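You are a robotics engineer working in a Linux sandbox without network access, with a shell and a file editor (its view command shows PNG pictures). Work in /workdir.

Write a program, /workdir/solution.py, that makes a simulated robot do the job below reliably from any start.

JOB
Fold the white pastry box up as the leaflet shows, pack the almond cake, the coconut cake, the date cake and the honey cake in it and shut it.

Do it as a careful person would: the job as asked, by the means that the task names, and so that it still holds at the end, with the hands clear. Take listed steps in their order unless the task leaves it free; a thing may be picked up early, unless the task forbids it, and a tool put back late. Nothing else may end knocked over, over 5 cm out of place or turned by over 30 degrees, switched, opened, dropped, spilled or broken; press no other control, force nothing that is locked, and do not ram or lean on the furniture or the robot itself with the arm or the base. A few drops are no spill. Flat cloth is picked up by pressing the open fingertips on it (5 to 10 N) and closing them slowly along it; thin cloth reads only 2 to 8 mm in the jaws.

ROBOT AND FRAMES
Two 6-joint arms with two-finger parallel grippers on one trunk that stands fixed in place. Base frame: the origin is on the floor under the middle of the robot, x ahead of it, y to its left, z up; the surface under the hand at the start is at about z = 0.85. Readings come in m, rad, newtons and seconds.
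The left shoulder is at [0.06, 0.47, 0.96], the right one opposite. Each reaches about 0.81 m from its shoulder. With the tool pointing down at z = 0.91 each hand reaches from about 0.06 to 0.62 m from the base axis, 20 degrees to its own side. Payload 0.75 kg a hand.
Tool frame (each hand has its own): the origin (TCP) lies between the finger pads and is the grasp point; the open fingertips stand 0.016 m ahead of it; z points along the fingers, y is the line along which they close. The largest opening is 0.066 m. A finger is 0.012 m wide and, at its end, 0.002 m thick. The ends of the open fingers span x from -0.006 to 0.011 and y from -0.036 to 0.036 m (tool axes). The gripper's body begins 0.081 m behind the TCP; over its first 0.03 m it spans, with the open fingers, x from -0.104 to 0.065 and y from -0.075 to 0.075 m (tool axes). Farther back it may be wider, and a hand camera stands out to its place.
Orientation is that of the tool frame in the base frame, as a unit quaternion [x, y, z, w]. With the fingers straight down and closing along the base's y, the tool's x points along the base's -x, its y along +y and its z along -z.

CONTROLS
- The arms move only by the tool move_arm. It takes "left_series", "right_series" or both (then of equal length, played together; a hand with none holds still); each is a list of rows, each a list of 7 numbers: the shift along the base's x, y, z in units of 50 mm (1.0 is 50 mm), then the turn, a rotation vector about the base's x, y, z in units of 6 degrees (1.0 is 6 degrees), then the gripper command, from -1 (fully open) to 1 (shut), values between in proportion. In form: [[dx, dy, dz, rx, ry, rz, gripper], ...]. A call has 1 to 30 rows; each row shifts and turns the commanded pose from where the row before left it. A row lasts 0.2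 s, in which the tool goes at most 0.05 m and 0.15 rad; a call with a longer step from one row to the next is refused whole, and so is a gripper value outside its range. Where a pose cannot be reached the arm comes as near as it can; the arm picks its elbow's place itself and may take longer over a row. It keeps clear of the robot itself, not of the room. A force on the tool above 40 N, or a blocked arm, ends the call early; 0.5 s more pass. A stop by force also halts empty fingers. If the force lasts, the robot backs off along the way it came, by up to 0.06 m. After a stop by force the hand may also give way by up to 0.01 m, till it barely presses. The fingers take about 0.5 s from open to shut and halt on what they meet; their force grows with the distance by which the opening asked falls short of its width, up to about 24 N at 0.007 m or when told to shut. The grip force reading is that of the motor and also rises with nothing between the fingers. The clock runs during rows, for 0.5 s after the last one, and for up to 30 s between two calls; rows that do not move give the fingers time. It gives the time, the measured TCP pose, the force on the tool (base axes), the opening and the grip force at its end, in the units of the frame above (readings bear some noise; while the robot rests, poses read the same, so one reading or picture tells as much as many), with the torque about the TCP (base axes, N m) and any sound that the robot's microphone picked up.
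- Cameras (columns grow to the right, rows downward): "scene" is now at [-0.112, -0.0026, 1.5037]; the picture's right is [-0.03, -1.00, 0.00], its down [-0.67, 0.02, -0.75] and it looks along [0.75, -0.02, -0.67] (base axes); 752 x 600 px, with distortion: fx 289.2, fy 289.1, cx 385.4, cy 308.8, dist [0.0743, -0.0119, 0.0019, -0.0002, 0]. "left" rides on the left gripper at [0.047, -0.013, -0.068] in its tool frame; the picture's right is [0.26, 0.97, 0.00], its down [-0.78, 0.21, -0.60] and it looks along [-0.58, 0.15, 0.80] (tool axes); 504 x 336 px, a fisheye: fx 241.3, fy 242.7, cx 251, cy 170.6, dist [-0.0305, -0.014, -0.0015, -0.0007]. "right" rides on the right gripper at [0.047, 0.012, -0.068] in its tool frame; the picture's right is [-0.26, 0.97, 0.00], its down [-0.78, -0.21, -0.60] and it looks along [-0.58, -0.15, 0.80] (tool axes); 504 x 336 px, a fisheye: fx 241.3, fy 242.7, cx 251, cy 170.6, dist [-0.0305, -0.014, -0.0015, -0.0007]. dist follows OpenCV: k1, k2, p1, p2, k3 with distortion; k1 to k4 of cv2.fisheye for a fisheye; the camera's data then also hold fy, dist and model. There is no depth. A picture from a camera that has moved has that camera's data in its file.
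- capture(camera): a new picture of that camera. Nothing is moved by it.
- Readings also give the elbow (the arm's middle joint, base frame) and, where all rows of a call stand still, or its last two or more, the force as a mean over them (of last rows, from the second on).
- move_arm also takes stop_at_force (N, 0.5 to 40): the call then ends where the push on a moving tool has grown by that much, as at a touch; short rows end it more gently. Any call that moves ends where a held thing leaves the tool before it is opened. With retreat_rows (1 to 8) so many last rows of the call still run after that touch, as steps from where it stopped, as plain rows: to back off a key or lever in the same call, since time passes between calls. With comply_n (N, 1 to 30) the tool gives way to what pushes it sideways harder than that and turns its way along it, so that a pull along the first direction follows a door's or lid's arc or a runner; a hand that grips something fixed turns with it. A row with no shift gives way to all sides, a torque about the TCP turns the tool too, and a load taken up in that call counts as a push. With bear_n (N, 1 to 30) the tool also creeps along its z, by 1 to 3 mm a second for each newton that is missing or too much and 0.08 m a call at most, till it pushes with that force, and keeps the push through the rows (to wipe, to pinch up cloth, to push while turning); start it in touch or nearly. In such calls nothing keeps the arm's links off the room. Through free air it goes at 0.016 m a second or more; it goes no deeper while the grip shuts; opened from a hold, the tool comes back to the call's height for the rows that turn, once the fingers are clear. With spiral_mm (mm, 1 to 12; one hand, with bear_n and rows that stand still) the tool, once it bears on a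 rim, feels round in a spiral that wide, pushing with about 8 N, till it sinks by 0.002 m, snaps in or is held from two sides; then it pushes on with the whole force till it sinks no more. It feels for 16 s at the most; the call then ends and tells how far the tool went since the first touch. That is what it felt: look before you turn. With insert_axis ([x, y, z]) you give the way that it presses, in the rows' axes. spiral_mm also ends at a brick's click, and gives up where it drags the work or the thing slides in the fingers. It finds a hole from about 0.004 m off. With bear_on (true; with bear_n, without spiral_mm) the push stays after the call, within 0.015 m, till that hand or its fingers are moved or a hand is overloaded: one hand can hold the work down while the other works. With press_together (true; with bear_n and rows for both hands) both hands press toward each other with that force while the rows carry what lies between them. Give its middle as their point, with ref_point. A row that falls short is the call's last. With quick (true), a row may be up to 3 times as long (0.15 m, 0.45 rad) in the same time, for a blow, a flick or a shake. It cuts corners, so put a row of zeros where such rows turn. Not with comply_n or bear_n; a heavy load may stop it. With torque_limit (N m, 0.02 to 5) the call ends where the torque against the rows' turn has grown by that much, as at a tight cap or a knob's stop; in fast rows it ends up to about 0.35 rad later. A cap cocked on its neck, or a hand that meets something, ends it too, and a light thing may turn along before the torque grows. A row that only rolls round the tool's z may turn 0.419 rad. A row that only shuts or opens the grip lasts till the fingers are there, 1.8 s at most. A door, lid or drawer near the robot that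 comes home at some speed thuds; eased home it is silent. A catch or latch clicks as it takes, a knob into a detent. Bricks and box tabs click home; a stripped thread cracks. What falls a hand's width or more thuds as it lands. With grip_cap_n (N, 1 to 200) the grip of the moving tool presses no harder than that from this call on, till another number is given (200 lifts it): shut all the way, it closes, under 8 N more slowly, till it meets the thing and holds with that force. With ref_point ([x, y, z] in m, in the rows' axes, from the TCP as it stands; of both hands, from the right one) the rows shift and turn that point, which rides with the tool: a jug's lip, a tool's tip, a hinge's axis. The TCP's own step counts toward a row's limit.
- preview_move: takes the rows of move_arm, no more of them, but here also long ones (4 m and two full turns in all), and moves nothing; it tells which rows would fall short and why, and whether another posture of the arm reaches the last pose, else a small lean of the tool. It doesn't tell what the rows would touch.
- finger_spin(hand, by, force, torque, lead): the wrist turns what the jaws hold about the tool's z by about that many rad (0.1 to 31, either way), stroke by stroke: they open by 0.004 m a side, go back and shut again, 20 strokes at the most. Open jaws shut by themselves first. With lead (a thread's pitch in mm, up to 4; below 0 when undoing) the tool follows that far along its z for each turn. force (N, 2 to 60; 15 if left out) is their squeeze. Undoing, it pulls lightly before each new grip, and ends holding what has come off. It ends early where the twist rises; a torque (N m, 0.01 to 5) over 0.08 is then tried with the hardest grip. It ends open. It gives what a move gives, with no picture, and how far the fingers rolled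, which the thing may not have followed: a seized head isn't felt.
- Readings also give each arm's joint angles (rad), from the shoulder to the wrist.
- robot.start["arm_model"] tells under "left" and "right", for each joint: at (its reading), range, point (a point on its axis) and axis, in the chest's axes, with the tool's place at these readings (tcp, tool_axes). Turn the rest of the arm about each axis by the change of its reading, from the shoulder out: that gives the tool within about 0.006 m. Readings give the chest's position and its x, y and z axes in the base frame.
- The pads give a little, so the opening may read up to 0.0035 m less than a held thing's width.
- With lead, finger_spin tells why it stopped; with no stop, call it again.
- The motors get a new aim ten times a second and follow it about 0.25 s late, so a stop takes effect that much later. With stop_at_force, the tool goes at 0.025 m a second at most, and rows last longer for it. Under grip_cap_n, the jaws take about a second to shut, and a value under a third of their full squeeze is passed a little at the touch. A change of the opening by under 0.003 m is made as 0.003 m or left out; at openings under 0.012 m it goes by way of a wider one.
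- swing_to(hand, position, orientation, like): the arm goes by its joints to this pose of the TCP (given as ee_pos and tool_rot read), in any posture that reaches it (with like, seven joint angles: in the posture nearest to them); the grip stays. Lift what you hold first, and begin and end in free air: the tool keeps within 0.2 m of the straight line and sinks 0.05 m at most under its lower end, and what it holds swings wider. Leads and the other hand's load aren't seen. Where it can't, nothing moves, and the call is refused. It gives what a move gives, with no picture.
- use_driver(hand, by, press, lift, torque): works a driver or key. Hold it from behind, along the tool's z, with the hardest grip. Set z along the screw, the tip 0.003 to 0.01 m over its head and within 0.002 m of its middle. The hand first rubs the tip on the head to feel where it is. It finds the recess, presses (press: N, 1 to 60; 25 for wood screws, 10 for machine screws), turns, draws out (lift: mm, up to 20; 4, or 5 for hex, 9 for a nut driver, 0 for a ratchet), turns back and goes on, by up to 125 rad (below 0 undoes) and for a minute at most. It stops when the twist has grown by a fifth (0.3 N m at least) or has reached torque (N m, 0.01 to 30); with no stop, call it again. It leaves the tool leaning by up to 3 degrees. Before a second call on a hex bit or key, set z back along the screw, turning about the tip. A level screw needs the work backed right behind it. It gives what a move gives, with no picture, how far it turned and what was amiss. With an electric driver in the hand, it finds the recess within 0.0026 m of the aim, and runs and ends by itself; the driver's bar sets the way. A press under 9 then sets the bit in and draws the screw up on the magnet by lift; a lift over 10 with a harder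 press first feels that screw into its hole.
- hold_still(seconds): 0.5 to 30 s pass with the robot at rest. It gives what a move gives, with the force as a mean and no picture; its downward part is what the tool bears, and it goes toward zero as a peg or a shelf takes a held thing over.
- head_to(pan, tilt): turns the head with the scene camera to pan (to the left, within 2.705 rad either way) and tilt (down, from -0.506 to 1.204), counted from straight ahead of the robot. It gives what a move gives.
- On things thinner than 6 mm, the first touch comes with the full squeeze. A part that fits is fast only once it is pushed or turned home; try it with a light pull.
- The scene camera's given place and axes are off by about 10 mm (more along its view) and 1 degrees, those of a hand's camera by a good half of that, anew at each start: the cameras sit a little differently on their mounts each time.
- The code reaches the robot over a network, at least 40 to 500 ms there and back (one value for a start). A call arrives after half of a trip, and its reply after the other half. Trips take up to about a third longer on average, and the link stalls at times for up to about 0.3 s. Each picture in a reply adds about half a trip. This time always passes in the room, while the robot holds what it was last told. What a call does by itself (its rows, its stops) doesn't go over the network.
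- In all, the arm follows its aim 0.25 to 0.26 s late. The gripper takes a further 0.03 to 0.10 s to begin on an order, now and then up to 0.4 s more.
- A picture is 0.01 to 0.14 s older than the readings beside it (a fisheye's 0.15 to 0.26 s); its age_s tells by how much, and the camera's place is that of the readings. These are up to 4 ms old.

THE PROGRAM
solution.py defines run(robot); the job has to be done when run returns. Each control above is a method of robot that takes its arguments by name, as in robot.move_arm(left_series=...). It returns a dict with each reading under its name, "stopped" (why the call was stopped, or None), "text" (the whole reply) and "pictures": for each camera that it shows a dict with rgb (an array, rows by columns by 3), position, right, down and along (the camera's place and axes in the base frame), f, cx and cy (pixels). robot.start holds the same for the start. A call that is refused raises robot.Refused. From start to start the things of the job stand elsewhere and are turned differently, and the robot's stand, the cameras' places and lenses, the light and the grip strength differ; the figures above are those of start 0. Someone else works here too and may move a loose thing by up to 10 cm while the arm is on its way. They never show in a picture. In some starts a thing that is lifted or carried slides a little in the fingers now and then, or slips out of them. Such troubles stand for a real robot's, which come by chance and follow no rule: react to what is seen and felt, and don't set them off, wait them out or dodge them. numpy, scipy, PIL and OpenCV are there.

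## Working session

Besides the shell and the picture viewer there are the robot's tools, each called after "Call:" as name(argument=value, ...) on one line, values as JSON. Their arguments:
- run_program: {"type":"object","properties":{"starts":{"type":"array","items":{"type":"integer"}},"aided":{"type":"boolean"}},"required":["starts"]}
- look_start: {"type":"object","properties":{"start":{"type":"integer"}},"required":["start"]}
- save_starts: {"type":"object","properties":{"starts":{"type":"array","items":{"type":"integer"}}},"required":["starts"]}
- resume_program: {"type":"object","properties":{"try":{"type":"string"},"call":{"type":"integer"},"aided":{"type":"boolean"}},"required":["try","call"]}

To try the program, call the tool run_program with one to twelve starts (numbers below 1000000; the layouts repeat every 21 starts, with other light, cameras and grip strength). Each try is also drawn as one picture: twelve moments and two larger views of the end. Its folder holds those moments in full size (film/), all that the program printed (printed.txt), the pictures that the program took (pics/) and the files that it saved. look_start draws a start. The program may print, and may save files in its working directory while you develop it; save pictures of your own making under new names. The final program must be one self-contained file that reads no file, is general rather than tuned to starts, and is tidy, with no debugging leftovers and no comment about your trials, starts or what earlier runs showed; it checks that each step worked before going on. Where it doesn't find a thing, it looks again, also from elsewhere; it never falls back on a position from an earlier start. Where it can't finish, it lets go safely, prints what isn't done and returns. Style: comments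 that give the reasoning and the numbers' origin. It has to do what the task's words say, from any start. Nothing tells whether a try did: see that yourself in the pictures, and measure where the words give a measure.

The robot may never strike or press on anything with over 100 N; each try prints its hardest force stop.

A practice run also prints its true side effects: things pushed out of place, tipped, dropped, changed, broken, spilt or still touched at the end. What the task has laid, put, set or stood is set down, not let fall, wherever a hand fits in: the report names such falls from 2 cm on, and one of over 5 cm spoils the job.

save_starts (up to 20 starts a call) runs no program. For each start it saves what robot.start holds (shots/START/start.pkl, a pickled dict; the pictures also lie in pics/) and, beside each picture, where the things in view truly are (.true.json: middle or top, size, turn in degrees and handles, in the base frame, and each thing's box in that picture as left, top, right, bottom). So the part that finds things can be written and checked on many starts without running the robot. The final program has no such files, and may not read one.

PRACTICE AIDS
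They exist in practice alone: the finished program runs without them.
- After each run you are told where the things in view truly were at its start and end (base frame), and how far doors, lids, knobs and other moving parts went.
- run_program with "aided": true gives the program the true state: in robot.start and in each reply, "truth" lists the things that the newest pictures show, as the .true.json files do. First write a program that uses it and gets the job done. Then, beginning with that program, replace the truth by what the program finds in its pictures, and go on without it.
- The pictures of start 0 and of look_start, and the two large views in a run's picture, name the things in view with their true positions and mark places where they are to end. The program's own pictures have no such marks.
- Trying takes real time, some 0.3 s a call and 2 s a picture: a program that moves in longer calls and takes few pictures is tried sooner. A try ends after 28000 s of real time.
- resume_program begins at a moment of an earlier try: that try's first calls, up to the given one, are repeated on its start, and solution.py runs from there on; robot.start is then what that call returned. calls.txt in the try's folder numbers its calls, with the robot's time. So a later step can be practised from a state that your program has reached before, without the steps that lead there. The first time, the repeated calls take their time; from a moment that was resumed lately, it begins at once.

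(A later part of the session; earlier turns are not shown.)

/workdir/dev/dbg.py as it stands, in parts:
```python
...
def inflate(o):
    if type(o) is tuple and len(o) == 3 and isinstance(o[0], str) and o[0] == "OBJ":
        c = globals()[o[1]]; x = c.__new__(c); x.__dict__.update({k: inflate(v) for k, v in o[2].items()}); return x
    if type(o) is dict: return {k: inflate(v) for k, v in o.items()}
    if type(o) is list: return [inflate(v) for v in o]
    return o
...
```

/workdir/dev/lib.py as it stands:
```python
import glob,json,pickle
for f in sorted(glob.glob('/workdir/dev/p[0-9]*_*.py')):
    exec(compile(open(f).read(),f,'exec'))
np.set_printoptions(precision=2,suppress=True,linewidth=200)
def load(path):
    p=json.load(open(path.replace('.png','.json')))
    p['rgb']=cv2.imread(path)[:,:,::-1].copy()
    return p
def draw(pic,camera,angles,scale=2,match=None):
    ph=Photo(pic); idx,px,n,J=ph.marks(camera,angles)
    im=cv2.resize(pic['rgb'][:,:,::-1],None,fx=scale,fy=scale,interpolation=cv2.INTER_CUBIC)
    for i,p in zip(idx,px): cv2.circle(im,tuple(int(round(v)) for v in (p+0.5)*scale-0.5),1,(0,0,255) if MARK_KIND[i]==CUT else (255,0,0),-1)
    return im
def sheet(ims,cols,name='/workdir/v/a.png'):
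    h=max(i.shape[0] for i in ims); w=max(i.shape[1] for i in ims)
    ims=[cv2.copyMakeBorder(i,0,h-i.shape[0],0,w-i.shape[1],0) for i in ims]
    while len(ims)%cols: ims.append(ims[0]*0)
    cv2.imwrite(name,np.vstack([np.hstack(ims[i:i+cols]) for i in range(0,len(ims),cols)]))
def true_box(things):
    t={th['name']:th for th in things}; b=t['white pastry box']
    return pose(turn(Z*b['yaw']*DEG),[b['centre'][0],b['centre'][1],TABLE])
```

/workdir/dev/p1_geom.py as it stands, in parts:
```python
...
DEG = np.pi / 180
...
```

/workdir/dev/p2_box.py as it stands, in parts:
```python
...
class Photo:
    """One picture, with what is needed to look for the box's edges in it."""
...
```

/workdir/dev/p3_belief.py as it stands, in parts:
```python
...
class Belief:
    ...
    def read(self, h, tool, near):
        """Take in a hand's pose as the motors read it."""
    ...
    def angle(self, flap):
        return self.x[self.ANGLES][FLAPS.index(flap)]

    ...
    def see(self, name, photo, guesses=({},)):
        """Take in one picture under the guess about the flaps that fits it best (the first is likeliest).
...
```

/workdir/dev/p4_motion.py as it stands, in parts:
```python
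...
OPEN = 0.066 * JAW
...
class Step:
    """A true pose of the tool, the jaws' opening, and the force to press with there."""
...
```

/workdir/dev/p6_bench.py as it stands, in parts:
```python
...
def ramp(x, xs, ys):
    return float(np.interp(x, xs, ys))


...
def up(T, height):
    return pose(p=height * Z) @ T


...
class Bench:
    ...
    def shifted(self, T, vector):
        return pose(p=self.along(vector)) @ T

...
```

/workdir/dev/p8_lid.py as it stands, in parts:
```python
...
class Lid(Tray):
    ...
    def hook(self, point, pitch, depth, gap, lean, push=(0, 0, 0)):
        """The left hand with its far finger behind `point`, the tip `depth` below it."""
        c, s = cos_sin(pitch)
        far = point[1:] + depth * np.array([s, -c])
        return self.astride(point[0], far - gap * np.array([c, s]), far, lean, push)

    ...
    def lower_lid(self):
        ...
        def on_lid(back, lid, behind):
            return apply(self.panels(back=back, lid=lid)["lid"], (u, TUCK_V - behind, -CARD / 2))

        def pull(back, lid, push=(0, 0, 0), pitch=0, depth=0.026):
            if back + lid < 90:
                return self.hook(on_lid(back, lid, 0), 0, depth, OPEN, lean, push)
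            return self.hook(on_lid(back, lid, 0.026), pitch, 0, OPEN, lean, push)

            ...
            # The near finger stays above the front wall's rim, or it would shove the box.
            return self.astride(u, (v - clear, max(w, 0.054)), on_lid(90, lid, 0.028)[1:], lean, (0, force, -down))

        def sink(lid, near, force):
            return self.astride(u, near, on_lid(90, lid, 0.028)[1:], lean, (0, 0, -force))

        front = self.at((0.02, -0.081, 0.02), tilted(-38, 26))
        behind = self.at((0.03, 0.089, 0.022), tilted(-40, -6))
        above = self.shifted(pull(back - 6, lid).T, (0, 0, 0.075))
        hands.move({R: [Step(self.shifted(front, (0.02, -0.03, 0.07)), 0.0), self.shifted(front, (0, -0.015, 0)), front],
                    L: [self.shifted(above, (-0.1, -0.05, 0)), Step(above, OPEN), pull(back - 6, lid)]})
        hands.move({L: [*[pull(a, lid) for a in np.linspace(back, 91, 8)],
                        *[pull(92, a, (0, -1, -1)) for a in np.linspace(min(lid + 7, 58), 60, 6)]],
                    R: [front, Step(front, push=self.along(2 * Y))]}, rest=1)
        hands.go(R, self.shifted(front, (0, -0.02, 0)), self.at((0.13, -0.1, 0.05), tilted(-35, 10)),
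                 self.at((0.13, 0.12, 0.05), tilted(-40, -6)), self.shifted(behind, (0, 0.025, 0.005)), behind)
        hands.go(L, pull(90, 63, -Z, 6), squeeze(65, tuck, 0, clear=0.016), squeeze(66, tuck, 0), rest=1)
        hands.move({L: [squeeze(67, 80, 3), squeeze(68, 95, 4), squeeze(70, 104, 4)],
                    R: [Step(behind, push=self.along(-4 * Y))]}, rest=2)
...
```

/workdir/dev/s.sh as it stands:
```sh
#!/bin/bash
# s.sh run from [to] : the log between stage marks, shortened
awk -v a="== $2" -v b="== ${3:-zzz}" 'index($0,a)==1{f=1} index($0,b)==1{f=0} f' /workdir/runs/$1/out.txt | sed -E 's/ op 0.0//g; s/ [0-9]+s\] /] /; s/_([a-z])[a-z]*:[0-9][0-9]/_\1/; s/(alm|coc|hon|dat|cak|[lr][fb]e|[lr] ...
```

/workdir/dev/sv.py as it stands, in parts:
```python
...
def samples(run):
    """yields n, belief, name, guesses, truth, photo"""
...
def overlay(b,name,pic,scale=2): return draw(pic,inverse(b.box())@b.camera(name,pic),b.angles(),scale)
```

```bash
cd /workdir && cat > dev/t2.py <<'EOF'
exec(open('/workdir/dev/sv.py').read())
ims=[]
for run,ns in (('049_start54',(152,214)),('049_start44',None),('049_start61',None)):
    S=list(samples(run))
    if ns is None:
        n0=int(glob.glob(f'/workdir/runs/{run}/at_*_shut.pkl')[0].split('at_')[1].split('_')[0]); ns=(n0+2,)
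    for n,b,name,g,t,f in S:
        if n in ns:
            b=inflate(b); pic=load(f) if 'load' in globals() else None
            print(run,n,'prior',[round(b.angle(k)/DEG) for k in('back','lid','tuck')],end=' ')
            sh=b.see(name,Photo(pic),g); print(round(sh,2),[round(b.angle(k)/DEG,1) for k in('back','lid','tuck')],{k:t[k]['now'] for k in('back','lid','tuck') if k in t})
            ims.append(overlay(b,name,pic,1.3))
cv2.imwrite('/workdir/v/a.png',np.vstack([np.hstack(ims[:2]),np.hstack(ims[2:4])]))
EOF
grep -n "^def " dev/lib.py; tail -12 dev/sv.py; python3 dev/t2.py
```

```text
5:def load(path):
9:def draw(pic,camera,angles,scale=2,match=None):
14:def sheet(ims,cols,name='/workdir/v/a.png'):
19:def true_box(things):
    fs=[f for f in sorted(glob.glob(d+'/pics/*.png'),key=lambda f:int(os.path.basename(f).split('_')[0])) if '/000_' not in f]
    fs=fs[-len(caps):]
    for n,f in zip(caps,fs):
        if os.path.exists(f'{d}/see_{n}.pkl'):
            b,name,guesses,truth=pickle.load(open(f'{d}/see_{n}.pkl','rb'))
            if name in f: yield n,b,name,guesses,things({'truth':truth or []}),f
def err(b,t):
    x=t.get('white pastry box')
    return np.r_[(b.x[b.BOX][:2]-x['centre'][:2])*1000,wrap(b.x[b.BOX][2]-x['yaw']*DEG)/DEG] if x else np.full(3,np.nan)
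def flaperr(b,t,th=5):
    return ' '.join(f"{short(f)} {b.angle(f)/DEG:.0f}/{t[f]['now']:.0f}" for f in FLAPS if f in t and abs(b.angle(f)/DEG-t[f]['now'])>th)
def overlay(b,name,pic,scale=2): return draw(pic,inverse(b.box())@b.camera(name,pic),b.angles(),scale)
049_start54 152 prior [33, 21, 0] 0.7 [np.float64(27.0), np.float64(20.6), np.float64(60.3)] {'back': 26.2}
049_start54 214 prior [27, 21, 60] 0.62 [np.float64(26.7), np.float64(21.6), np.float64(60.7)] {}
049_start44 233 prior [27, 23, 61] 0.63 [np.float64(27.0), np.float64(22.1), np.float64(60.7)] {}
049_start61 274 prior [26, 19, 61] 0.6 [np.float64(26.9), np.float64(18.3), np.float64(60.7)] {}
```

View /workdir/v/a.png

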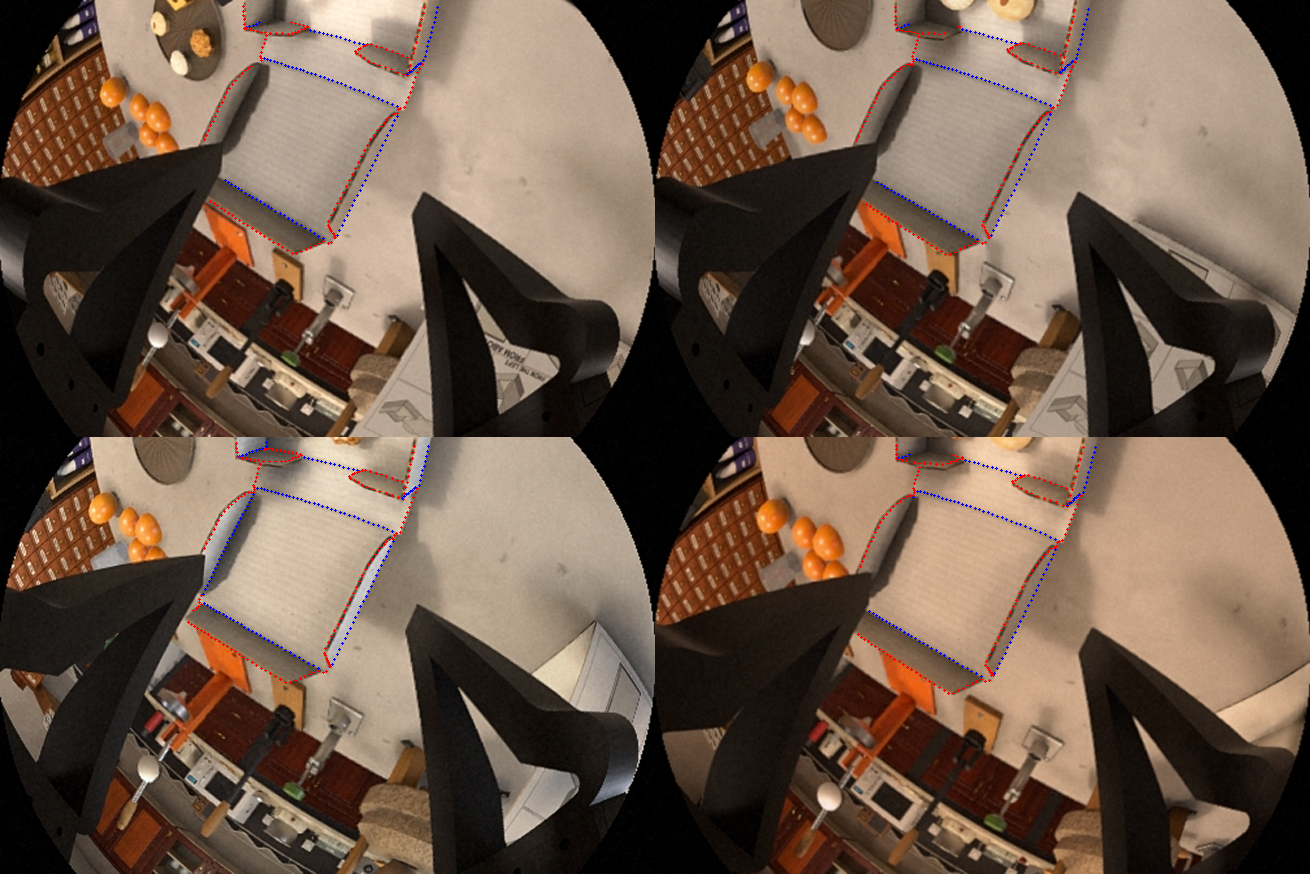

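```bash
cd /workdir && python3 - <<'EOF'
import pickle,numpy as np
L={n:(k,r) for n,_,k,r in pickle.load(open('runs/049_start54/log.pkl','rb'))}
for n in (213,215,216):
    k,r=L[n]; print(n,r['time'],r['stopped'],r.get('heard'),r['left_ee_pos'],r['left_joint angles'],[ (t['name'][-10:],t.get('now'),t['centre']) for t in r['truth'] if 'lid' in t['name'] or 'back wall' in t['name']])
print(np.round(L[215][0]['left_series'],2))
L={n:(k,r) for n,_,k,r in pickle.load(open('runs/049_start44/log.pkl','rb'))}
for n in (234,):
    k,r=L[n]; print(n,r['time'],r['stopped'],r.get('heard'),r['left_ee_pos'],r['left_joint angles'],[ (t['name'][-10:],t.get('now'),t['centre']) for t in r['truth'] if 'lid' in t['name'] or 'back wall' in t['name']])
EOF
```

```text
213 460.7 None None [0.3658, 0.172, 1.0729] [0.67, -0.12, 0.0, 1.778, 0.271, 0.944, 0.515] [('t lid wing', 90.5, [0.482, 0.131, 0.938]), ('t lid wing', 97.1, [0.48, -0.031, 0.938])]
215 465.9 None None [0.5303, 0.086, 0.9669] [0.548, 0.757, 0.0, 0.801, 0.443, 1.318, -1.026] [('x lid flap', 65.3, [0.557, 0.06, 0.961]), ('ry box lid', 33.2, [0.505, 0.059, 0.899]), ('t lid wing', 90.5, [0.495, 0.14, 0.914]), ('t lid wing', 97.1, [0.5, -0.022, 0.914])]
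216 469.9 None None [0.2627, 0.076, 0.9683] [1.005, 0.161, 0.0, 1.71, 0.234, 1.037, -0.632] [(' back wall', 13.3, [0.434, 0.056, 0.857])]
[[ 0.2   0.05 -0.06  0.21 -0.2  -0.88 -1.  ]
 [ 0.16  0.   -0.06  0.25 -0.3  -1.01 -1.  ]
 [ 0.16  0.   -0.06  0.26 -0.3  -1.01 -1.  ]
 [ 0.16  0.   -0.06  0.26 -0.3  -1.01 -1.  ]
 [ 0.16  0.   -0.06  0.26 -0.3  -1.01 -1.  ]
 [ 0.16  0.   -0.06  0.26 -0.3  -1.01 -1.  ]
 [ 0.16  0.01 -0.07  0.29 -0.31 -1.01 -1.  ]
 [ 0.16  0.01 -0.07  0.29 -0.31 -1.01 -1.  ]
 [ 0.16  0.01 -0.07  0.27 -0.29 -1.01 -1.  ]
 [ 0.16  0.01 -0.07  0.27 -0.29 -1.01 -1.  ]
 [ 0.16  0.01 -0.07  0.27 -0.29 -1.01 -1.  ]
 [ 0.16  0.01 -0.07  0.27 -0.29 -1.01 -1.  ]
 [ 0.16  0.01 -0.07  0.28 -0.29 -1.01 -1.  ]
 [ 0.26 -0.49  0.04 -0.95 -0.02  0.   -1.  ]
 [ 0.25 -0.46  0.03 -0.89 -0.01 -0.01 -1.  ]
 [ 0.22 -0.49  0.03 -0.89 -0.01 -0.04 -1.  ]
 [ 0.19 -0.53  0.03 -0.88 -0.   -0.09 -1.  ]
 [-0.01 -0.01 -0.88  1.13  0.17  0.1  -1.  ]
 [ 0.05 -0.07 -0.65  0.93 -0.12  0.01 -1.  ]]
234 494.9 None None [0.5126, 0.0557, 0.9599] [0.607, 0.768, 0.0, 0.808, 0.44, 1.278, -1.059] [('ry box lid', 21.9, [0.497, 0.037, 0.925]), ('x lid flap', 64.8, [0.538, 0.038, 0.995]), ('t lid wing', 89.3, [0.485, 0.119, 0.938]), ('t lid wing', 97.2, [0.488, -0.043, 0.938])]
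```

```bash
cd /workdir && python3 - <<'EOF'
p='dev/p8_lid.py'; s=open(p).read()
s=s.replace('''        def pull(back, lid, push=(0, 0, 0), pitch=0, depth=0.026):
            if back + lid < 90:
                return self.hook(on_lid(back, lid, 0), 0, depth, OPEN, lean, push)
''','''        def pull(back, lid, push=(0, 0, 0), pitch=0):
            if back + lid < 90:    # not deep while the lid is low, or the camera lands on the wing
                return self.hook(on_lid(back, lid, 0), 0, ramp(back + lid, (50, 80), (0.018, 0.026)), OPEN, lean, push)
''')
s=s.replace('''        above = self.shifted(pull(back - 6, lid).T, (0, 0, 0.075))
''','''        above = self.shifted(pull(back, lid).T, (0, 0.016, 0.065))
''')
s=s.replace('''Step(above, OPEN), pull(back - 6, lid)]})''','''Step(above, OPEN), up(above, -0.065)]})''')
open(p,'w').write(s)
EOF
W=190 dev/s.sh 049_start59 crease_front 2>&1 | head -70; sed -n '/def crease_front/,$p' dev/p7_tray.py
```

```text
== crease_front call 79
[80] take_w78 L -88,-16,81 off -2,-1,0 F -5,-3,-1 op 35.3 R 151,-29,91 off 1,1,1 F -4,3,0 | box=376,79,-89
  (81) see left 0.71 0.1s err 3,-1,-1
[82] take_w81 L -86,-16,26 off 1,-1,0 F 0,1,5 op 1.9 | box=375,80,-89
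[83] carry_w92 L -85,-14,25 off 1,1,-1 F 0,1,5 op 1.9 | box=415,103,-89
[84] place:1203 L -86,-15,84 off 0,0,-2 F 0,-1,-3 op 35.0 |
  (85) see left 0.79 0.1s err 3,-5,0
[86] crease_f58 R 170,-68,91 off 1,1,1 F -6,5,1 |
[87] hold:1130 R 26,39,2 off 2,-1,-2 F -4,3,12 L -96,-130,80 off 4,0,0 F 4,4,0 op 40.1 |
[88] crease_f61 L -29,-158,62 off 1,2,2 F -5,-2,-1 op 40.1 R 26,39,1 off 2,-1,-2 F 1,-1,15 |
  (89) see left 0.58 0.1s err 4,-5,-1
[90] crease_f63 L -28,-122,57 off 2,0,-1 F 0,-4,-6 op 30.3 | box=416,102,-89
[91] crease_f66 L -27,-121,44 off 3,-2,0 F 1,0,3 op 1.9 |
[92] crease_f76 L -28,-120,19 off 2,3,7 F -5,-6,11 op 1.9 R 130,2,87 off 0,2,-3 F -7,6,0 |
[93] crease_f79 L -30,-149,71 off 0,1,-2 F -1,0,-3 op 29.9 | box=416,106,-88
[94] crease_f81 L -131,-59,108 off -1,1,-2 F -2,-6,-1 |
[95] fold_f67 L -59,22,90 off 1,2,0 F -4,-6,-1 R 80,-170,82 off 0,0,2 F 7,-2,-1 op 68.3 |
  (96) see right 0.70 0.1s err 2,-5,-1 to 18/1 in 42/58
[97] hold:1130 L -24,34,3 off 0,-1,-1 F 1,1,19 |
== roll_front call 97
[98] roll_f04 R 36,-58,64 off 1,1,2 F 6,-5,1 op 68.3 L -24,34,2 off 0,-1,-1 F 2,3,22 |
[99] roll_f09 R 34,-57,31 off -1,2,1 F 7,-3,3 op 44.3 | box=417,106,-87
[100] roll_f11 R 35,-65,23 off 0,5,5 F 6,-8,3 op 18.5 |
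[101] roll_f15 R 34,-65,23 off -1,6,7 F -11,8,4 op 17.5 |
[102] catch_t25 L -57,-69,63 off 1,0,-2 F 3,5,-1 | box=416,104,-87
  (103) see left 0.60 0.1s err 2,-5,-1 to 47/25 in 121/134
[104] catch_t28 L -59,-69,52 off -1,0,2 F 0,3,23 | box=415,103,-87
[105] catch_t32 R 34,-68,22 off 1,0,0 F -8,4,2 op 15.8 L -59,-69,52 off -1,0,2 F 0,4,29 | ba=-1
[106] catch_t32 R 34,-69,22 off 0,-2,0 F 8,-7,0 op 15.5 | box=414,103,-88
[107] catch_t32 R 34,-70,21 off 0,-3,-2 F -6,5,3 op 12.7 | box=414,103,-88/t1
[108] catch_t32 R 34,-72,20 off 0,-5,-2 F 11,-9,0 op 12.1 |
[109] catch_t32 R 34,-72,19 off 0,-5,-3 F -6,4,3 op 9.1 | box=414,103,-88/t2
[110] catch_t32 R 33,-73,19 off 0,-5,-4 F 10,-8,0 op 9.4 | box=414,104,-88 ba=0
[111] catch_t32 R 33,-72,18 off -1,-5,-4 F -6,4,3 op 8.6 | box=414,104,-87/t1 ba=-1
[112] catch_t32 R 33,-72,18 off -1,-5,-4 F 11,-9,0 op 9.5 | box=414,105,-87 ba=0
[113] catch_t32 R 33,-73,18 off -1,-5,-5 F -9,6,1 op 8.6 | box=414,105,-87/t2 ba=-1
[114] catch_t32 R 33,-74,18 off -1,-7,-4 F 9,-8,-2 op 9.5 | box=413,104,-88 ba=0
[115] catch_t32 R 33,-74,18 off -1,-7,-5 F -9,5,1 op 8.8 | box=413,104,-88/t1 ba=-1
[116] catch_t32 R 33,-75,17 off -1,-8,-5 F 9,-9,-2 op 9.7 | box=412,104,-88 ba=0
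[117] catch_t32 R 33,-75,17 off -1,-7,-6 F -6,3,1 op 8.9 | box=412,104,-88/t1 ba=-1
[118] catch_t32 R 32,-75,17 off -1,-8,-5 F 11,-9,-1 op 9.7 | box=411,104,-88 ba=0 click, click
[119] catch_t35 R 54,-65,63 off 0,2,-4 F -10,7,1 op 34.5 | box=411,104,-88/t1 ba=-1
[120] catch_t36 L -56,-69,91 off 2,0,1 F -1,0,-3 | box=411,104,-88 ba=0
[121] view_f53 L -79,-74,88 off 1,1,3 F 3,5,-1 R 80,-75,82 off 0,0,-3 F -7,5,0 |
  (122) see left 0.61 0.3s err 2,-5,-1 to 86/81 in 93/98 rs 94/91 rfe 93/90
  (123) see right 0.36 3.6s err 2,-5,-1 to 86/81 in 93/98 rs 94/91 rfe 93/90
  (123) see right 0.37 3.7s err 2,-5,-1 to 86/81 in 93/98 rs 94/91 rfe 93/90
  (124) see scene 0.73 0.2s err 0,-6,0 to 86/81 in 93/98
  (124) see right 0.38 3.5s err 0,-6,0 to 86/81 in 93/98
[125] let_g98 L -80,-71,198 off 1,-1,-2 F 0,-1,-4 op 12.4 R 79,-66,203 off 0,2,3 F 6,-4,-5 op 12.4 |
TROUBLE the box is not to be seen where it should be
    def crease_front(self):
        """Lift the flat front and break in the inner wall's crease. Left stiff, that crease stays
        straight when the wall is rolled in, and the tabs miss their slots."""
        hands, u, lean = self.hands, -0.03, 10
        pad = self.pad((u, -HALF_V), -Y, -1, lean)

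        def fork(front, top, inner, gap=0.0, depth=0.009, down=0.0, lead=0):
            """The jaws across the inner wall from its free edge, the tips `depth` from its crease."""
            place = apply(self.panels(front=front, top=top, inner=inner)["inner"], (u, ROLL_V[1] - depth, 0))
            turned = self.panels(front=front, top=top, inner=inner + lead)["inner"][:3, :3]
            return Step(self.at(place, turned @ Y + np.tan(lean * DEG) * X, turned @ Z), gap, -down * Z)

        # With the front out over the table's edge, a finger gets under it.
        guess = {}
        for overhang in (0.022, 0.032, 0.014, 0.042):
            self.place(self.edge + HALF_V + FRONT_REACH - overhang, self.y, 0.007)
            hands.go(R, self.risen(R, 0.066))
            self.hold(R, (0.024, 0.04, 0.0035), tilted(-28, 17), 18, meanwhile=[
                self.risen(L, 0.075), Step(self.at((-0.1, -0.13, 0.08), tilted(10, 10)), 0.04)])
            hands.go(L, self.at((-0.03, -0.16, 0.06), tilted(10, 10), Y), rest=2, free=True)
            self.look(L, guess)
            hands.go(L, pad(FRONT_REACH + 0.011, 0, 34, 0.035, 0.02), pad(FRONT_REACH + 0.009, 0, 34, 0.035, -0.006),
                     pad(FRONT_REACH - 0.002, 0, 34, 0.035, -0.007), pad(FRONT_REACH - 0.007, 0, 36, 0.035, -0.006),
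                     *[pad(FRONT_REACH - ramp(a, (0, 25), (0.011, 0.022)), a, 38, 0.03, over=2.5) for a in (2, 8, 16, 28, 40)])
            hands.go(L, pad(0.062, 45, 35, 0.03, over=3), fork(42, 7, 7, 0.015), fork(42, 7, 7), rest=2)
            if hands.opening(L) > 0.001:
                break
            hands.move({L: [fork(42, 7, 7, 0.04), fork(42, 7, 7, 0.04, 0.06), self.at((-0.1, -0.13, 0.1), tilted(10, 10))],
                        R: self.aside(R)})
            self.belief.doubt(0.003, 1.5, 0)
            guess = {"front": (3, 3), "top": (2, 3), "inner": (0, 3)}
        else:
            raise Trouble("the front does not lift")
        peak, rest = 112, 58
        hands.move({L: [fork(ramp(t, (0, 0.7), (42, 3)), 7 + 5 * t, 7 + (peak - 7) * t, down=4.5 * min(1, 2 * t),
                             lead=6 * min(1, 3 * t)) for t in np.linspace(0.125, 1, 8)],
                    R: [self.risen(R, 0.065), self.at((0.13, 0, 0.09), tilted(-30, 0))]}, rest=1)
        hands.go(L, fork(5, 6, (peak + rest) / 2), fork(12, 0, rest), fork(12, 0, rest, 0.025), fork(12, 0, rest, 0.03, 0.065))
        self.belief.doubt(0.006, 2, 1)
        hands.go(L, Step(up(hands.aim(L), 0.03), 0.0), self.at((-0.13, -0.06, 0.11), tilted(15, 0), Y))

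    def roll_front(self):
        """The right hand raises the front wall with one finger, and brings its top over and the inner
        wall down with the other. Gives its pose as it ends, pinching the doubled wall lightly."""
        hands, u, lean = self.hands, 0.035, -18
        pad = self.pad((u, -HALF_V), -Y, 1, lean)

        def clamp(near, far, push, line):
            near, far = np.array([u, *near]), np.array([u, *far])
            line = unit(line if line is not None else far - near)
            T = self.at((near + far) / 2, np.cross(line, X) + np.tan(lean * DEG) * X, -line)
            return Step(T, np.linalg.norm(far - near), self.along(push))

        def rolled(both):
            """`both` is the sum of the angles at the top's two creases."""
            top = ramp(both, (55, 120, 152, 175), (8, 25, 27, 60))
            near = -HALF_V - 0.001 - ramp(both, (60, 75, 105, 125), (0, 0.001, 0.001, 0)), ramp(both, (60, 100), (0.032, 0.019))
            far = apply(self.panels(front=91, top=top, inner=both - top)["inner"],
                        (u, ROLL_V[1] - ramp(both, (50, 80), (0.04, 0.035)), -CARD / 2))[1:]
            return clamp(near, far, ramp(both, (60, 90, 110, 140, 170), (3.5, 1, 1, 4, 5)) * Y
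                         - ramp(both, (65, 100, 135, 170), (0, 5, 6, 3)) * Z, None)

        hands.go(R, pad(0.085, 0, 38, OPEN, 0.03), pad(0.07, 0, 38, OPEN, 0.003), pad(0.056, 0, 38, OPEN, 0.002),
                 pad(0.047, 0, 38, OPEN, 0.002, out=-2),
                 *[pad(ramp(a, (0, 20, 60), (0.047, 0.042, 0.031)), a, ramp(a, (20, 75), (38, 56)), OPEN, over=4)
                   for a in (10, 20, 32, 45, 60, 75, 90)], rest=1)
        hands.trim(R, (1, 1, 1))
        hands.go(R, *map(rolled, (55, 66, 77, 88, 99, 110)), rest=1)
        hands.trim(R, (1, 0, 1))
        hands.go(R, *map(rolled, (118, 126, 134, 142, 150, 158, 166)), rest=1)
        hands.untrim(R)
        # A hard pinch jams the tabs on the floor; at 12 N they can still slide into the slots.
        pinch = clamp((-0.0705, 0.0155), (-0.0705, 0.0155), -3 * Z, np.r_[0, cos_sin(-3)])
        hands.go(R, pinch, rest=6, grip_cap_n=12)
        return pinch.T

    def catch_tabs(self, pinch):
        """The left hand presses the wall's top down while the right one rocks the pinched wall."""
        hands = self.hands

        def top(height=0.0):
            return self.at((-0.058, -0.069, 0.05 + height), tilted(35, 0))

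        hands.go(L, up(hands.aim(L), 0.03), self.shifted(top(0.03), (-0.015, 0.06, 0)), top(0.015), rest=2, free=True)
        self.belief.doubt(0.002, 1, 1)
        self.look(L, {"front": (91, 3), "top": (52, 10), "inner": (122, 10)})
        hands.go(L, top(0.007), top(), *[Step(top(), push=-force * Z) for force in (10, 20, 20, 30, 30)], rest=2)
        hands.holding[L] = Step(top(), 0.0, -39 * Z)
        pinch = hands.tool(R)
        for rock in (0, -4, *(4, -4) * 6):    # the tabs walk toward their slots by a millimetre each time
            hands.go(R, Step(about(apply(pinch, TIP), self.along(X), rock * DEG) @ pinch, 0.0, -3 * Z), rest=3)
            if hands.clicks >= 2:
                break
        hands.go(R, Step(pinch, 0.035), pinch, self.shifted(pinch, (0.02, 0, 0.045)), grip_cap_n=200)
        hands.go(L, Step(top(), push=-20 * Z), Step(top(), push=-5 * Z), top(0.01), top(0.04))
        self.belief.doubt(0.006, 2, 1)

    def press_tabs(self, across):
        """Both hands press the wall's top, each above a tab, to seat the tabs in their slots."""
        hands = self.hands
        tops = {h: self.at((SIDE[h] * 0.05, across, 0.05), tilted(-SIDE[h] * 28, 0)) for h in HANDS}
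        hands.move({h: [up(tops[h], 0.02), up(tops[h], 0.006), Step(tops[h], push=-10 * Z)] for h in HANDS}, rest=1)
        for force in (24, 32, 39):
            if hands.move({h: [Step(tops[h], push=-force * Z)] for h in HANDS}, rest=3) or hands.clicks >= 2:
                break
        hands.move({h: [Step(tops[h], push=-8 * Z), tops[h], up(tops[h], 0.02)] for h in HANDS})
        self.belief.doubt(0.004, 2, 1)

    def view_front(self):
        """Look at the front wall with both hands. Tells whether it stands: let go with its tabs
        out of their slots, it springs back to about 52 degrees."""
        self.hands.move({h: [self.risen(h, 0.075), Step(self.at((SIDE[h] * 0.08, -0.075, 0.085), tilted(-SIDE[h] * 28, 0)), 0.0)]
                         for h in HANDS}, rest=2, free=True)
        standing = {"front": (90, 2), "top": (86, 1), "inner": (93, 1)}
        sprung = {"front": (52, 12), "top": (40, 8), "inner": (69, 10)}
        self.look(L, standing, sprung)
        stands = self.degrees("front") > 80
        self.look(R, standing if stands else {})
        return stands

    def fold_front(self):
        hands = self.hands
        self.crease_front()
        guess = {"front": (10, 6), "top": (18, 10), "inner": (42, 10)}
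        for _ in range(4):
            hands.move({L: [Step(self.at((-0.06, 0.02, 0.09), tilted(20, 0)), 0.0)],
                        R: [self.at((0.15, -0.1, 0.09), tilted(-30, 10)),
                            Step(self.at((0.08, -0.17, 0.08), tilted(-20, 10), -Y), OPEN)]}, rest=2, free=True)
            self.look(R, guess)
            self.hold(L, (-0.024, 0.035, 0.0035), tilted(26, -5), 24)
            hands.clicks, guess = 0, {}
            self.catch_tabs(self.roll_front())
            for presses, across in enumerate((-0.0695, -0.071, -0.068, None)):
                if not self.view_front():
                    break
                if presses and hands.clicks >= (2 if across else 1):    # two clicks may sound as one
                    return
                if across:
                    self.press_tabs(across)
        raise Trouble("the front wall's tabs do not click into their slots")

    def fold_tray(self):
        self.drag_blank(0.37, self.y)
        for h in HANDS:
            self.hands.go(OTHER[h], *self.aside(OTHER[h]))
            self.raise_side(h)
        for h in (R, L):
            self.fold_ears(h)
            if h == R:
                self.hands.move({L: [self.risen(L, 0.066), self.at((-0.11, 0.06, 0.09), tilted(25, 0))],
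                                 R: [Step(self.at((0.1, 0.03, 0.09), tilted(-25, 0)), 0.0)]}, rest=2, free=True)
                self.look(L)
        self.fold_front()
        self.belief.lock({"front": 89.5, "top": 86.5, "inner": 93,
                          **{f"{h} {flap}": 89.7 for h in HANDS for flap in ("side", "front ear", "back ear")}})
```

```bash
cd /workdir && cat > dev/t2.py <<'EOF'
exec(open('/workdir/dev/sv.py').read())
ims=[]
for run,ns in (('049_start59',(122,123)),):
    for n,b,name,g,t,f in samples(run):
        if n in ns:
            b=inflate(b); pic=load(f)
            sh=b.see(name,Photo(pic),g); print(n,round(sh,2))
            ims.append(overlay(b,name,pic,1.3)); ims.append(cv2.resize(cv2.imread(f),None,fx=1.3,fy=1.3))
cv2.imwrite('/workdir/v/a.png',np.vstack([np.hstack(ims[:2]),np.hstack(ims[2:4])]))
EOF
python3 dev/t2.py; grep -h "see " runs/04[89]_*/out.txt | awk '$4<0.5' | cut -c1-100; sed -n 75,245p dev/p2_box.py
```

```text
122 0.61
123 0.37
  (116) see right 0.44 3.9s err -1,4,0 to 86/82 in 93/97
  (122) see right 0.42 4.1s err -1,4,0
  (123) see right 0.36 3.6s err 2,-5,-1 to 86/81 in 93/98 rs 94/91 rfe 93/90
  (123) see right 0.37 3.7s err 2,-5,-1 to 86/81 in 93/98 rs 94/91 rfe 93/90
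  (124) see right 0.38 3.5s err 0,-6,0 to 86/81 in 93/98
def build_marks(step=0.005):
    """Points on the cut edges and creases: panel, kind, place, and the way out of the panel."""
    marks = []
    for k, name in enumerate(NAMES):
        lines = list(zip(OUTLINES[k], np.roll(OUTLINES[k], -1, 0)))
        if name == "floor":    # the two slots for the tabs, drawn clockwise as they are holes
            for u0, u1 in ((0.029, 0.066), (-0.066, -0.029)):
                slot = np.array([(u0, -0.0725), (u0, -0.068), (u1, -0.068), (u1, -0.0725)])
                lines += zip(slot, np.roll(slot, -1, 0))
        for a, b in lines:
            n = max(1, int(np.linalg.norm(b - a) / step))
            out = unit([b[1] - a[1], a[0] - b[0]])
            for point in a + np.outer((np.arange(n) + 0.5) / n, b - a):
                if name == "inner" and out[1] < -0.9 and 0.031 < abs(point[0]) < 0.064:
                    point = point + 0.003 * out    # the tabs
                beyond = [NAMES[j] for j, o in enumerate(OUTLINES)
                          if j != k and depth_inside(o, point + 0.001 * out) > 0]
                if not beyond:
                    marks.append((k, CUT, *point, *out))
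                elif beyond[0] == PANELS[name][0]:
                    marks.append((k, CREASE, *point, *out))
    marks = np.array(marks)
    zero = np.zeros(len(marks))
    return marks[:, 0].astype(int), marks[:, 1].astype(int), np.c_[marks[:, 2:4], zero], np.c_[marks[:, 4:6], zero]


MARK_PANEL, MARK_KIND, MARK_PLACE, MARK_OUT = build_marks()


def lineage(name):
    return [] if name == "floor" else [name] + lineage(PANELS[name][0])


CARRIES = np.array([[flap in lineage(name) for flap in FLAPS] for name in NAMES])


def hidden(poses, eye, points, own):
    """Which box-frame points have another panel between them and the eye."""
    covered = np.zeros(len(points), bool)
    for k, name in enumerate(NAMES):
        back = inverse(poses[name])
        e, p = apply(back, eye), apply(back, points)
        crossing = (e[2] * p[:, 2] < 0) & (np.abs(p[:, 2]) > 0.4 * CARD) & (own != k)
        if crossing.any():
            t = e[2] / (e[2] - p[crossing, 2])
            through = e[:2] + t[:, None] * (p[crossing, :2] - e[:2])
            covered[crossing] |= depth_inside(OUTLINES[k], through) > -0.001
    return covered


class Photo:
    """One picture, with what is needed to look for the box's edges in it."""

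    def __init__(self, pic, black=0.36):
        self.pic = pic
        self.grey = pic["rgb"].astype(np.float32).mean(2)
        # The robot is black and a fisheye's corners are too: no card is to be found there.
        dark = cv2.GaussianBlur(self.grey, (0, 0), 1.2) < black * np.percentile(self.grey, 92)
        dark = cv2.morphologyEx(dark.astype(np.uint8), cv2.MORPH_OPEN, np.ones((5, 5), np.uint8))
        dark[[0, -1]] = dark[:, [0, -1]] = 1
        self.blind = cv2.dilate(dark, np.ones((7, 7), np.uint8)).astype(np.float32)

    def sample(self, image, px):
        px = px.astype(np.float32)
        return cv2.remap(image, px[..., 0], px[..., 1], cv2.INTER_LINEAR, borderMode=cv2.BORDER_REPLICATE)

    def marks(self, camera, angles):
        """The marks in sight of a camera (box frame): indices, pixels, normals, and the pixels'
        motion along the normals for a small move of the box and for each flap's angle."""
        poses = panel_poses(angles)
        T = np.array([poses[name] for name in NAMES])[MARK_PANEL]
        eye, face = camera[:3, 3], T[:, :3, 2]
        points = np.einsum("nij,nj->ni", T[:, :3, :3], MARK_PLACE) + T[:, :3, 3]
        out = np.einsum("nij,nj->ni", T[:, :3, :3], MARK_OUT)
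        facing = (unit(eye - points) * face).sum(1)
        points = points + np.sign(facing)[:, None] * face * CARD / 2
        px = project(self.pic, camera, points)
        keep = (self.sample(self.blind, px[None])[0] < 0.5) & (np.abs(facing) > 0.12)
        keep &= (points - eye) @ camera[:3, 2] > 0.01
        keep[keep] = ~hidden(poses, eye, points[keep], MARK_PANEL[keep])
        index = np.flatnonzero(keep)
        points, px, out, face = points[index], px[index], out[index], face[index]
        slope = np.stack([project(self.pic, camera, points + 1e-4 * e) - px for e in (X, Y, Z)], -1) / 1e-4
        along = unit(np.einsum("nij,nj->ni", slope, np.cross(face, out)))
        normal = np.c_[-along[:, 1], along[:, 0]]
        normal *= np.sign(np.einsum("ni,nij,nj->n", normal, slope, out))[:, None]
        g = np.einsum("ni,nij->nj", normal, slope)
        J = [g, np.cross(points, g)]
        for j, name in enumerate(FLAPS):
            parent, point, axis, _ = PANELS[name]
            swing = np.cross(poses[parent][:3, :3] @ axis, points - apply(poses[parent], np.r_[point, 0]))
            J.append(((swing * g).sum(1) * CARRIES[MARK_PANEL[index], j])[:, None])
        return index, px, normal, np.hstack(J)

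    def candidates(self, index, px, normal, angles, reach):
        """For each mark the four best edges of its kind along its normal: offsets and merits."""
        s = np.arange(-reach - 3, reach + 3.01, 0.5)
        line = px[:, None] + s[:, None] * normal[:, None]
        along = np.c_[normal[:, 1], -normal[:, 0]][:, None]
        profile = np.mean([self.sample(self.grey, line + k * along) for k in (-2, -1, 0, 1, 2)], 0)
        fall = -gaussian_filter1d(profile, 1.8, order=1, mode="nearest") * 5
        furrow = gaussian_filter1d(profile, 3.6, order=2, mode="nearest") * 45
        bent = np.abs(np.r_[0, angles][MARK_PANEL[index]]) > 15 * DEG
        crease = (MARK_KIND[index] == CREASE)[:, None]
        # A cut edge mostly falls from white card to a darker ground; a flat crease is a
        # dark furrow, a bent one a step either way.
        merit = np.where(crease, np.where(bent[:, None], 0.5 * np.abs(fall), furrow),
                         np.maximum(fall, -0.25 * fall))
        offset, strength = peaks(merit * (self.sample(self.blind, line) < 0.5), s)
        return offset, strength**2 / (strength**2 + 25)

    def fit(self, camera, angles, prior, rng):
        """Match the model to the picture. `prior` is the covariance of (box move, flap angles).
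        Gives that change, the information about it, and the share of marks that found an edge."""
        root = np.linalg.cholesky(prior + 1e-12 * np.eye(len(prior)))
        z, spread = np.zeros(len(prior)), 1.0
        for stage in range(5):
            y = root @ z
            index, px, normal, J = self.marks(inverse(nudge(y)) @ camera, angles + y[6:])
            if len(index) < 25:
                return None
            A = J @ root
            sigma = np.percentile(np.linalg.norm(A, axis=1), 85) * spread
            reach = int(np.clip(3 * sigma, 4, 45))
            offset, merit = self.candidates(index, px, normal, angles + y[6:], reach)
            step = np.zeros(len(z))
            if reach > 4:
                step = search(A, offset, merit, z, spread, sigma, reach, rng)
            for width in (2.0, 1.5, 1.0, 1.0):
                miss = offset - (A @ step)[:, None]
                match = merit * np.exp(-0.5 * (miss / width) ** 2)
                weight = match / (match.sum(1, keepdims=True) + 0.1)
                # Neighbouring marks err together, so each counts as good to 2 px only.
                w = weight.sum(1) / 2.0**2
                step = step + np.linalg.solve(A.T @ (w[:, None] * A) + np.eye(len(z)),
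                                              A.T @ (weight * miss).sum(1) / 2.0**2 - z - step)
            z = z + step
            spread *= 0.35
            if stage and reach <= 4:
                break
        return root @ z, J.T @ (w[:, None] * J), match.max(1)


def peaks(profiles, s):
    """Places and heights of the four highest peaks in each row, sampled at the offsets s."""
    inner = profiles[:, 1:-1]
    heights = np.where((inner > profiles[:, :-2]) & (inner >= profiles[:, 2:]), np.maximum(inner, 0), 0)
    heights[:, :4] = heights[:, -4:] = 0
    best = np.argsort(-heights, axis=1)[:, :4]
    rows = np.arange(len(profiles))[:, None]
    a, b, c = (profiles[rows, best + k] for k in range(3))
    places = s[best + 1] + 0.25 * (a - c) / np.minimum(a - 2 * b + c, -1e-6)
    return np.where(heights[rows, best] > 0, places, 0), heights[rows, best]


def search(A, offset, merit, z, spread, sigma, reach, rng):
    """Cross-entropy search for the step that lays most marks on edges, from blurred to sharp."""
    grid = np.arange(-reach - 1, reach + 1.01, 0.5)
    rows = np.arange(len(A)) * len(grid)
    mean, root = np.zeros(len(z)), spread * np.eye(len(z))
    for width in np.geomspace(max(0.45 * min(sigma, 15), 1.5), 1.3, 6):
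        table = (merit[..., None] * np.exp(-0.5 * ((grid - offset[..., None]) / width) ** 2)).max(1)
        table[:, [0, -1]] = 0
        steps = mean + rng.standard_normal((700, len(z))) @ root.T
        steps[0] = mean
        cells = np.clip(np.rint((steps @ A.T - grid[0]) * 2), 0, len(grid) - 1).astype(int)
        score = table.ravel()[cells + rows].sum(1) - 0.7 * ((z + steps) ** 2).sum(1)
        elite = steps[np.argsort(-score)[:40]]
        mean = elite.mean(0)
        root = np.linalg.cholesky(np.cov(elite.T) + 0.08 * root @ root.T)
    return mean
```

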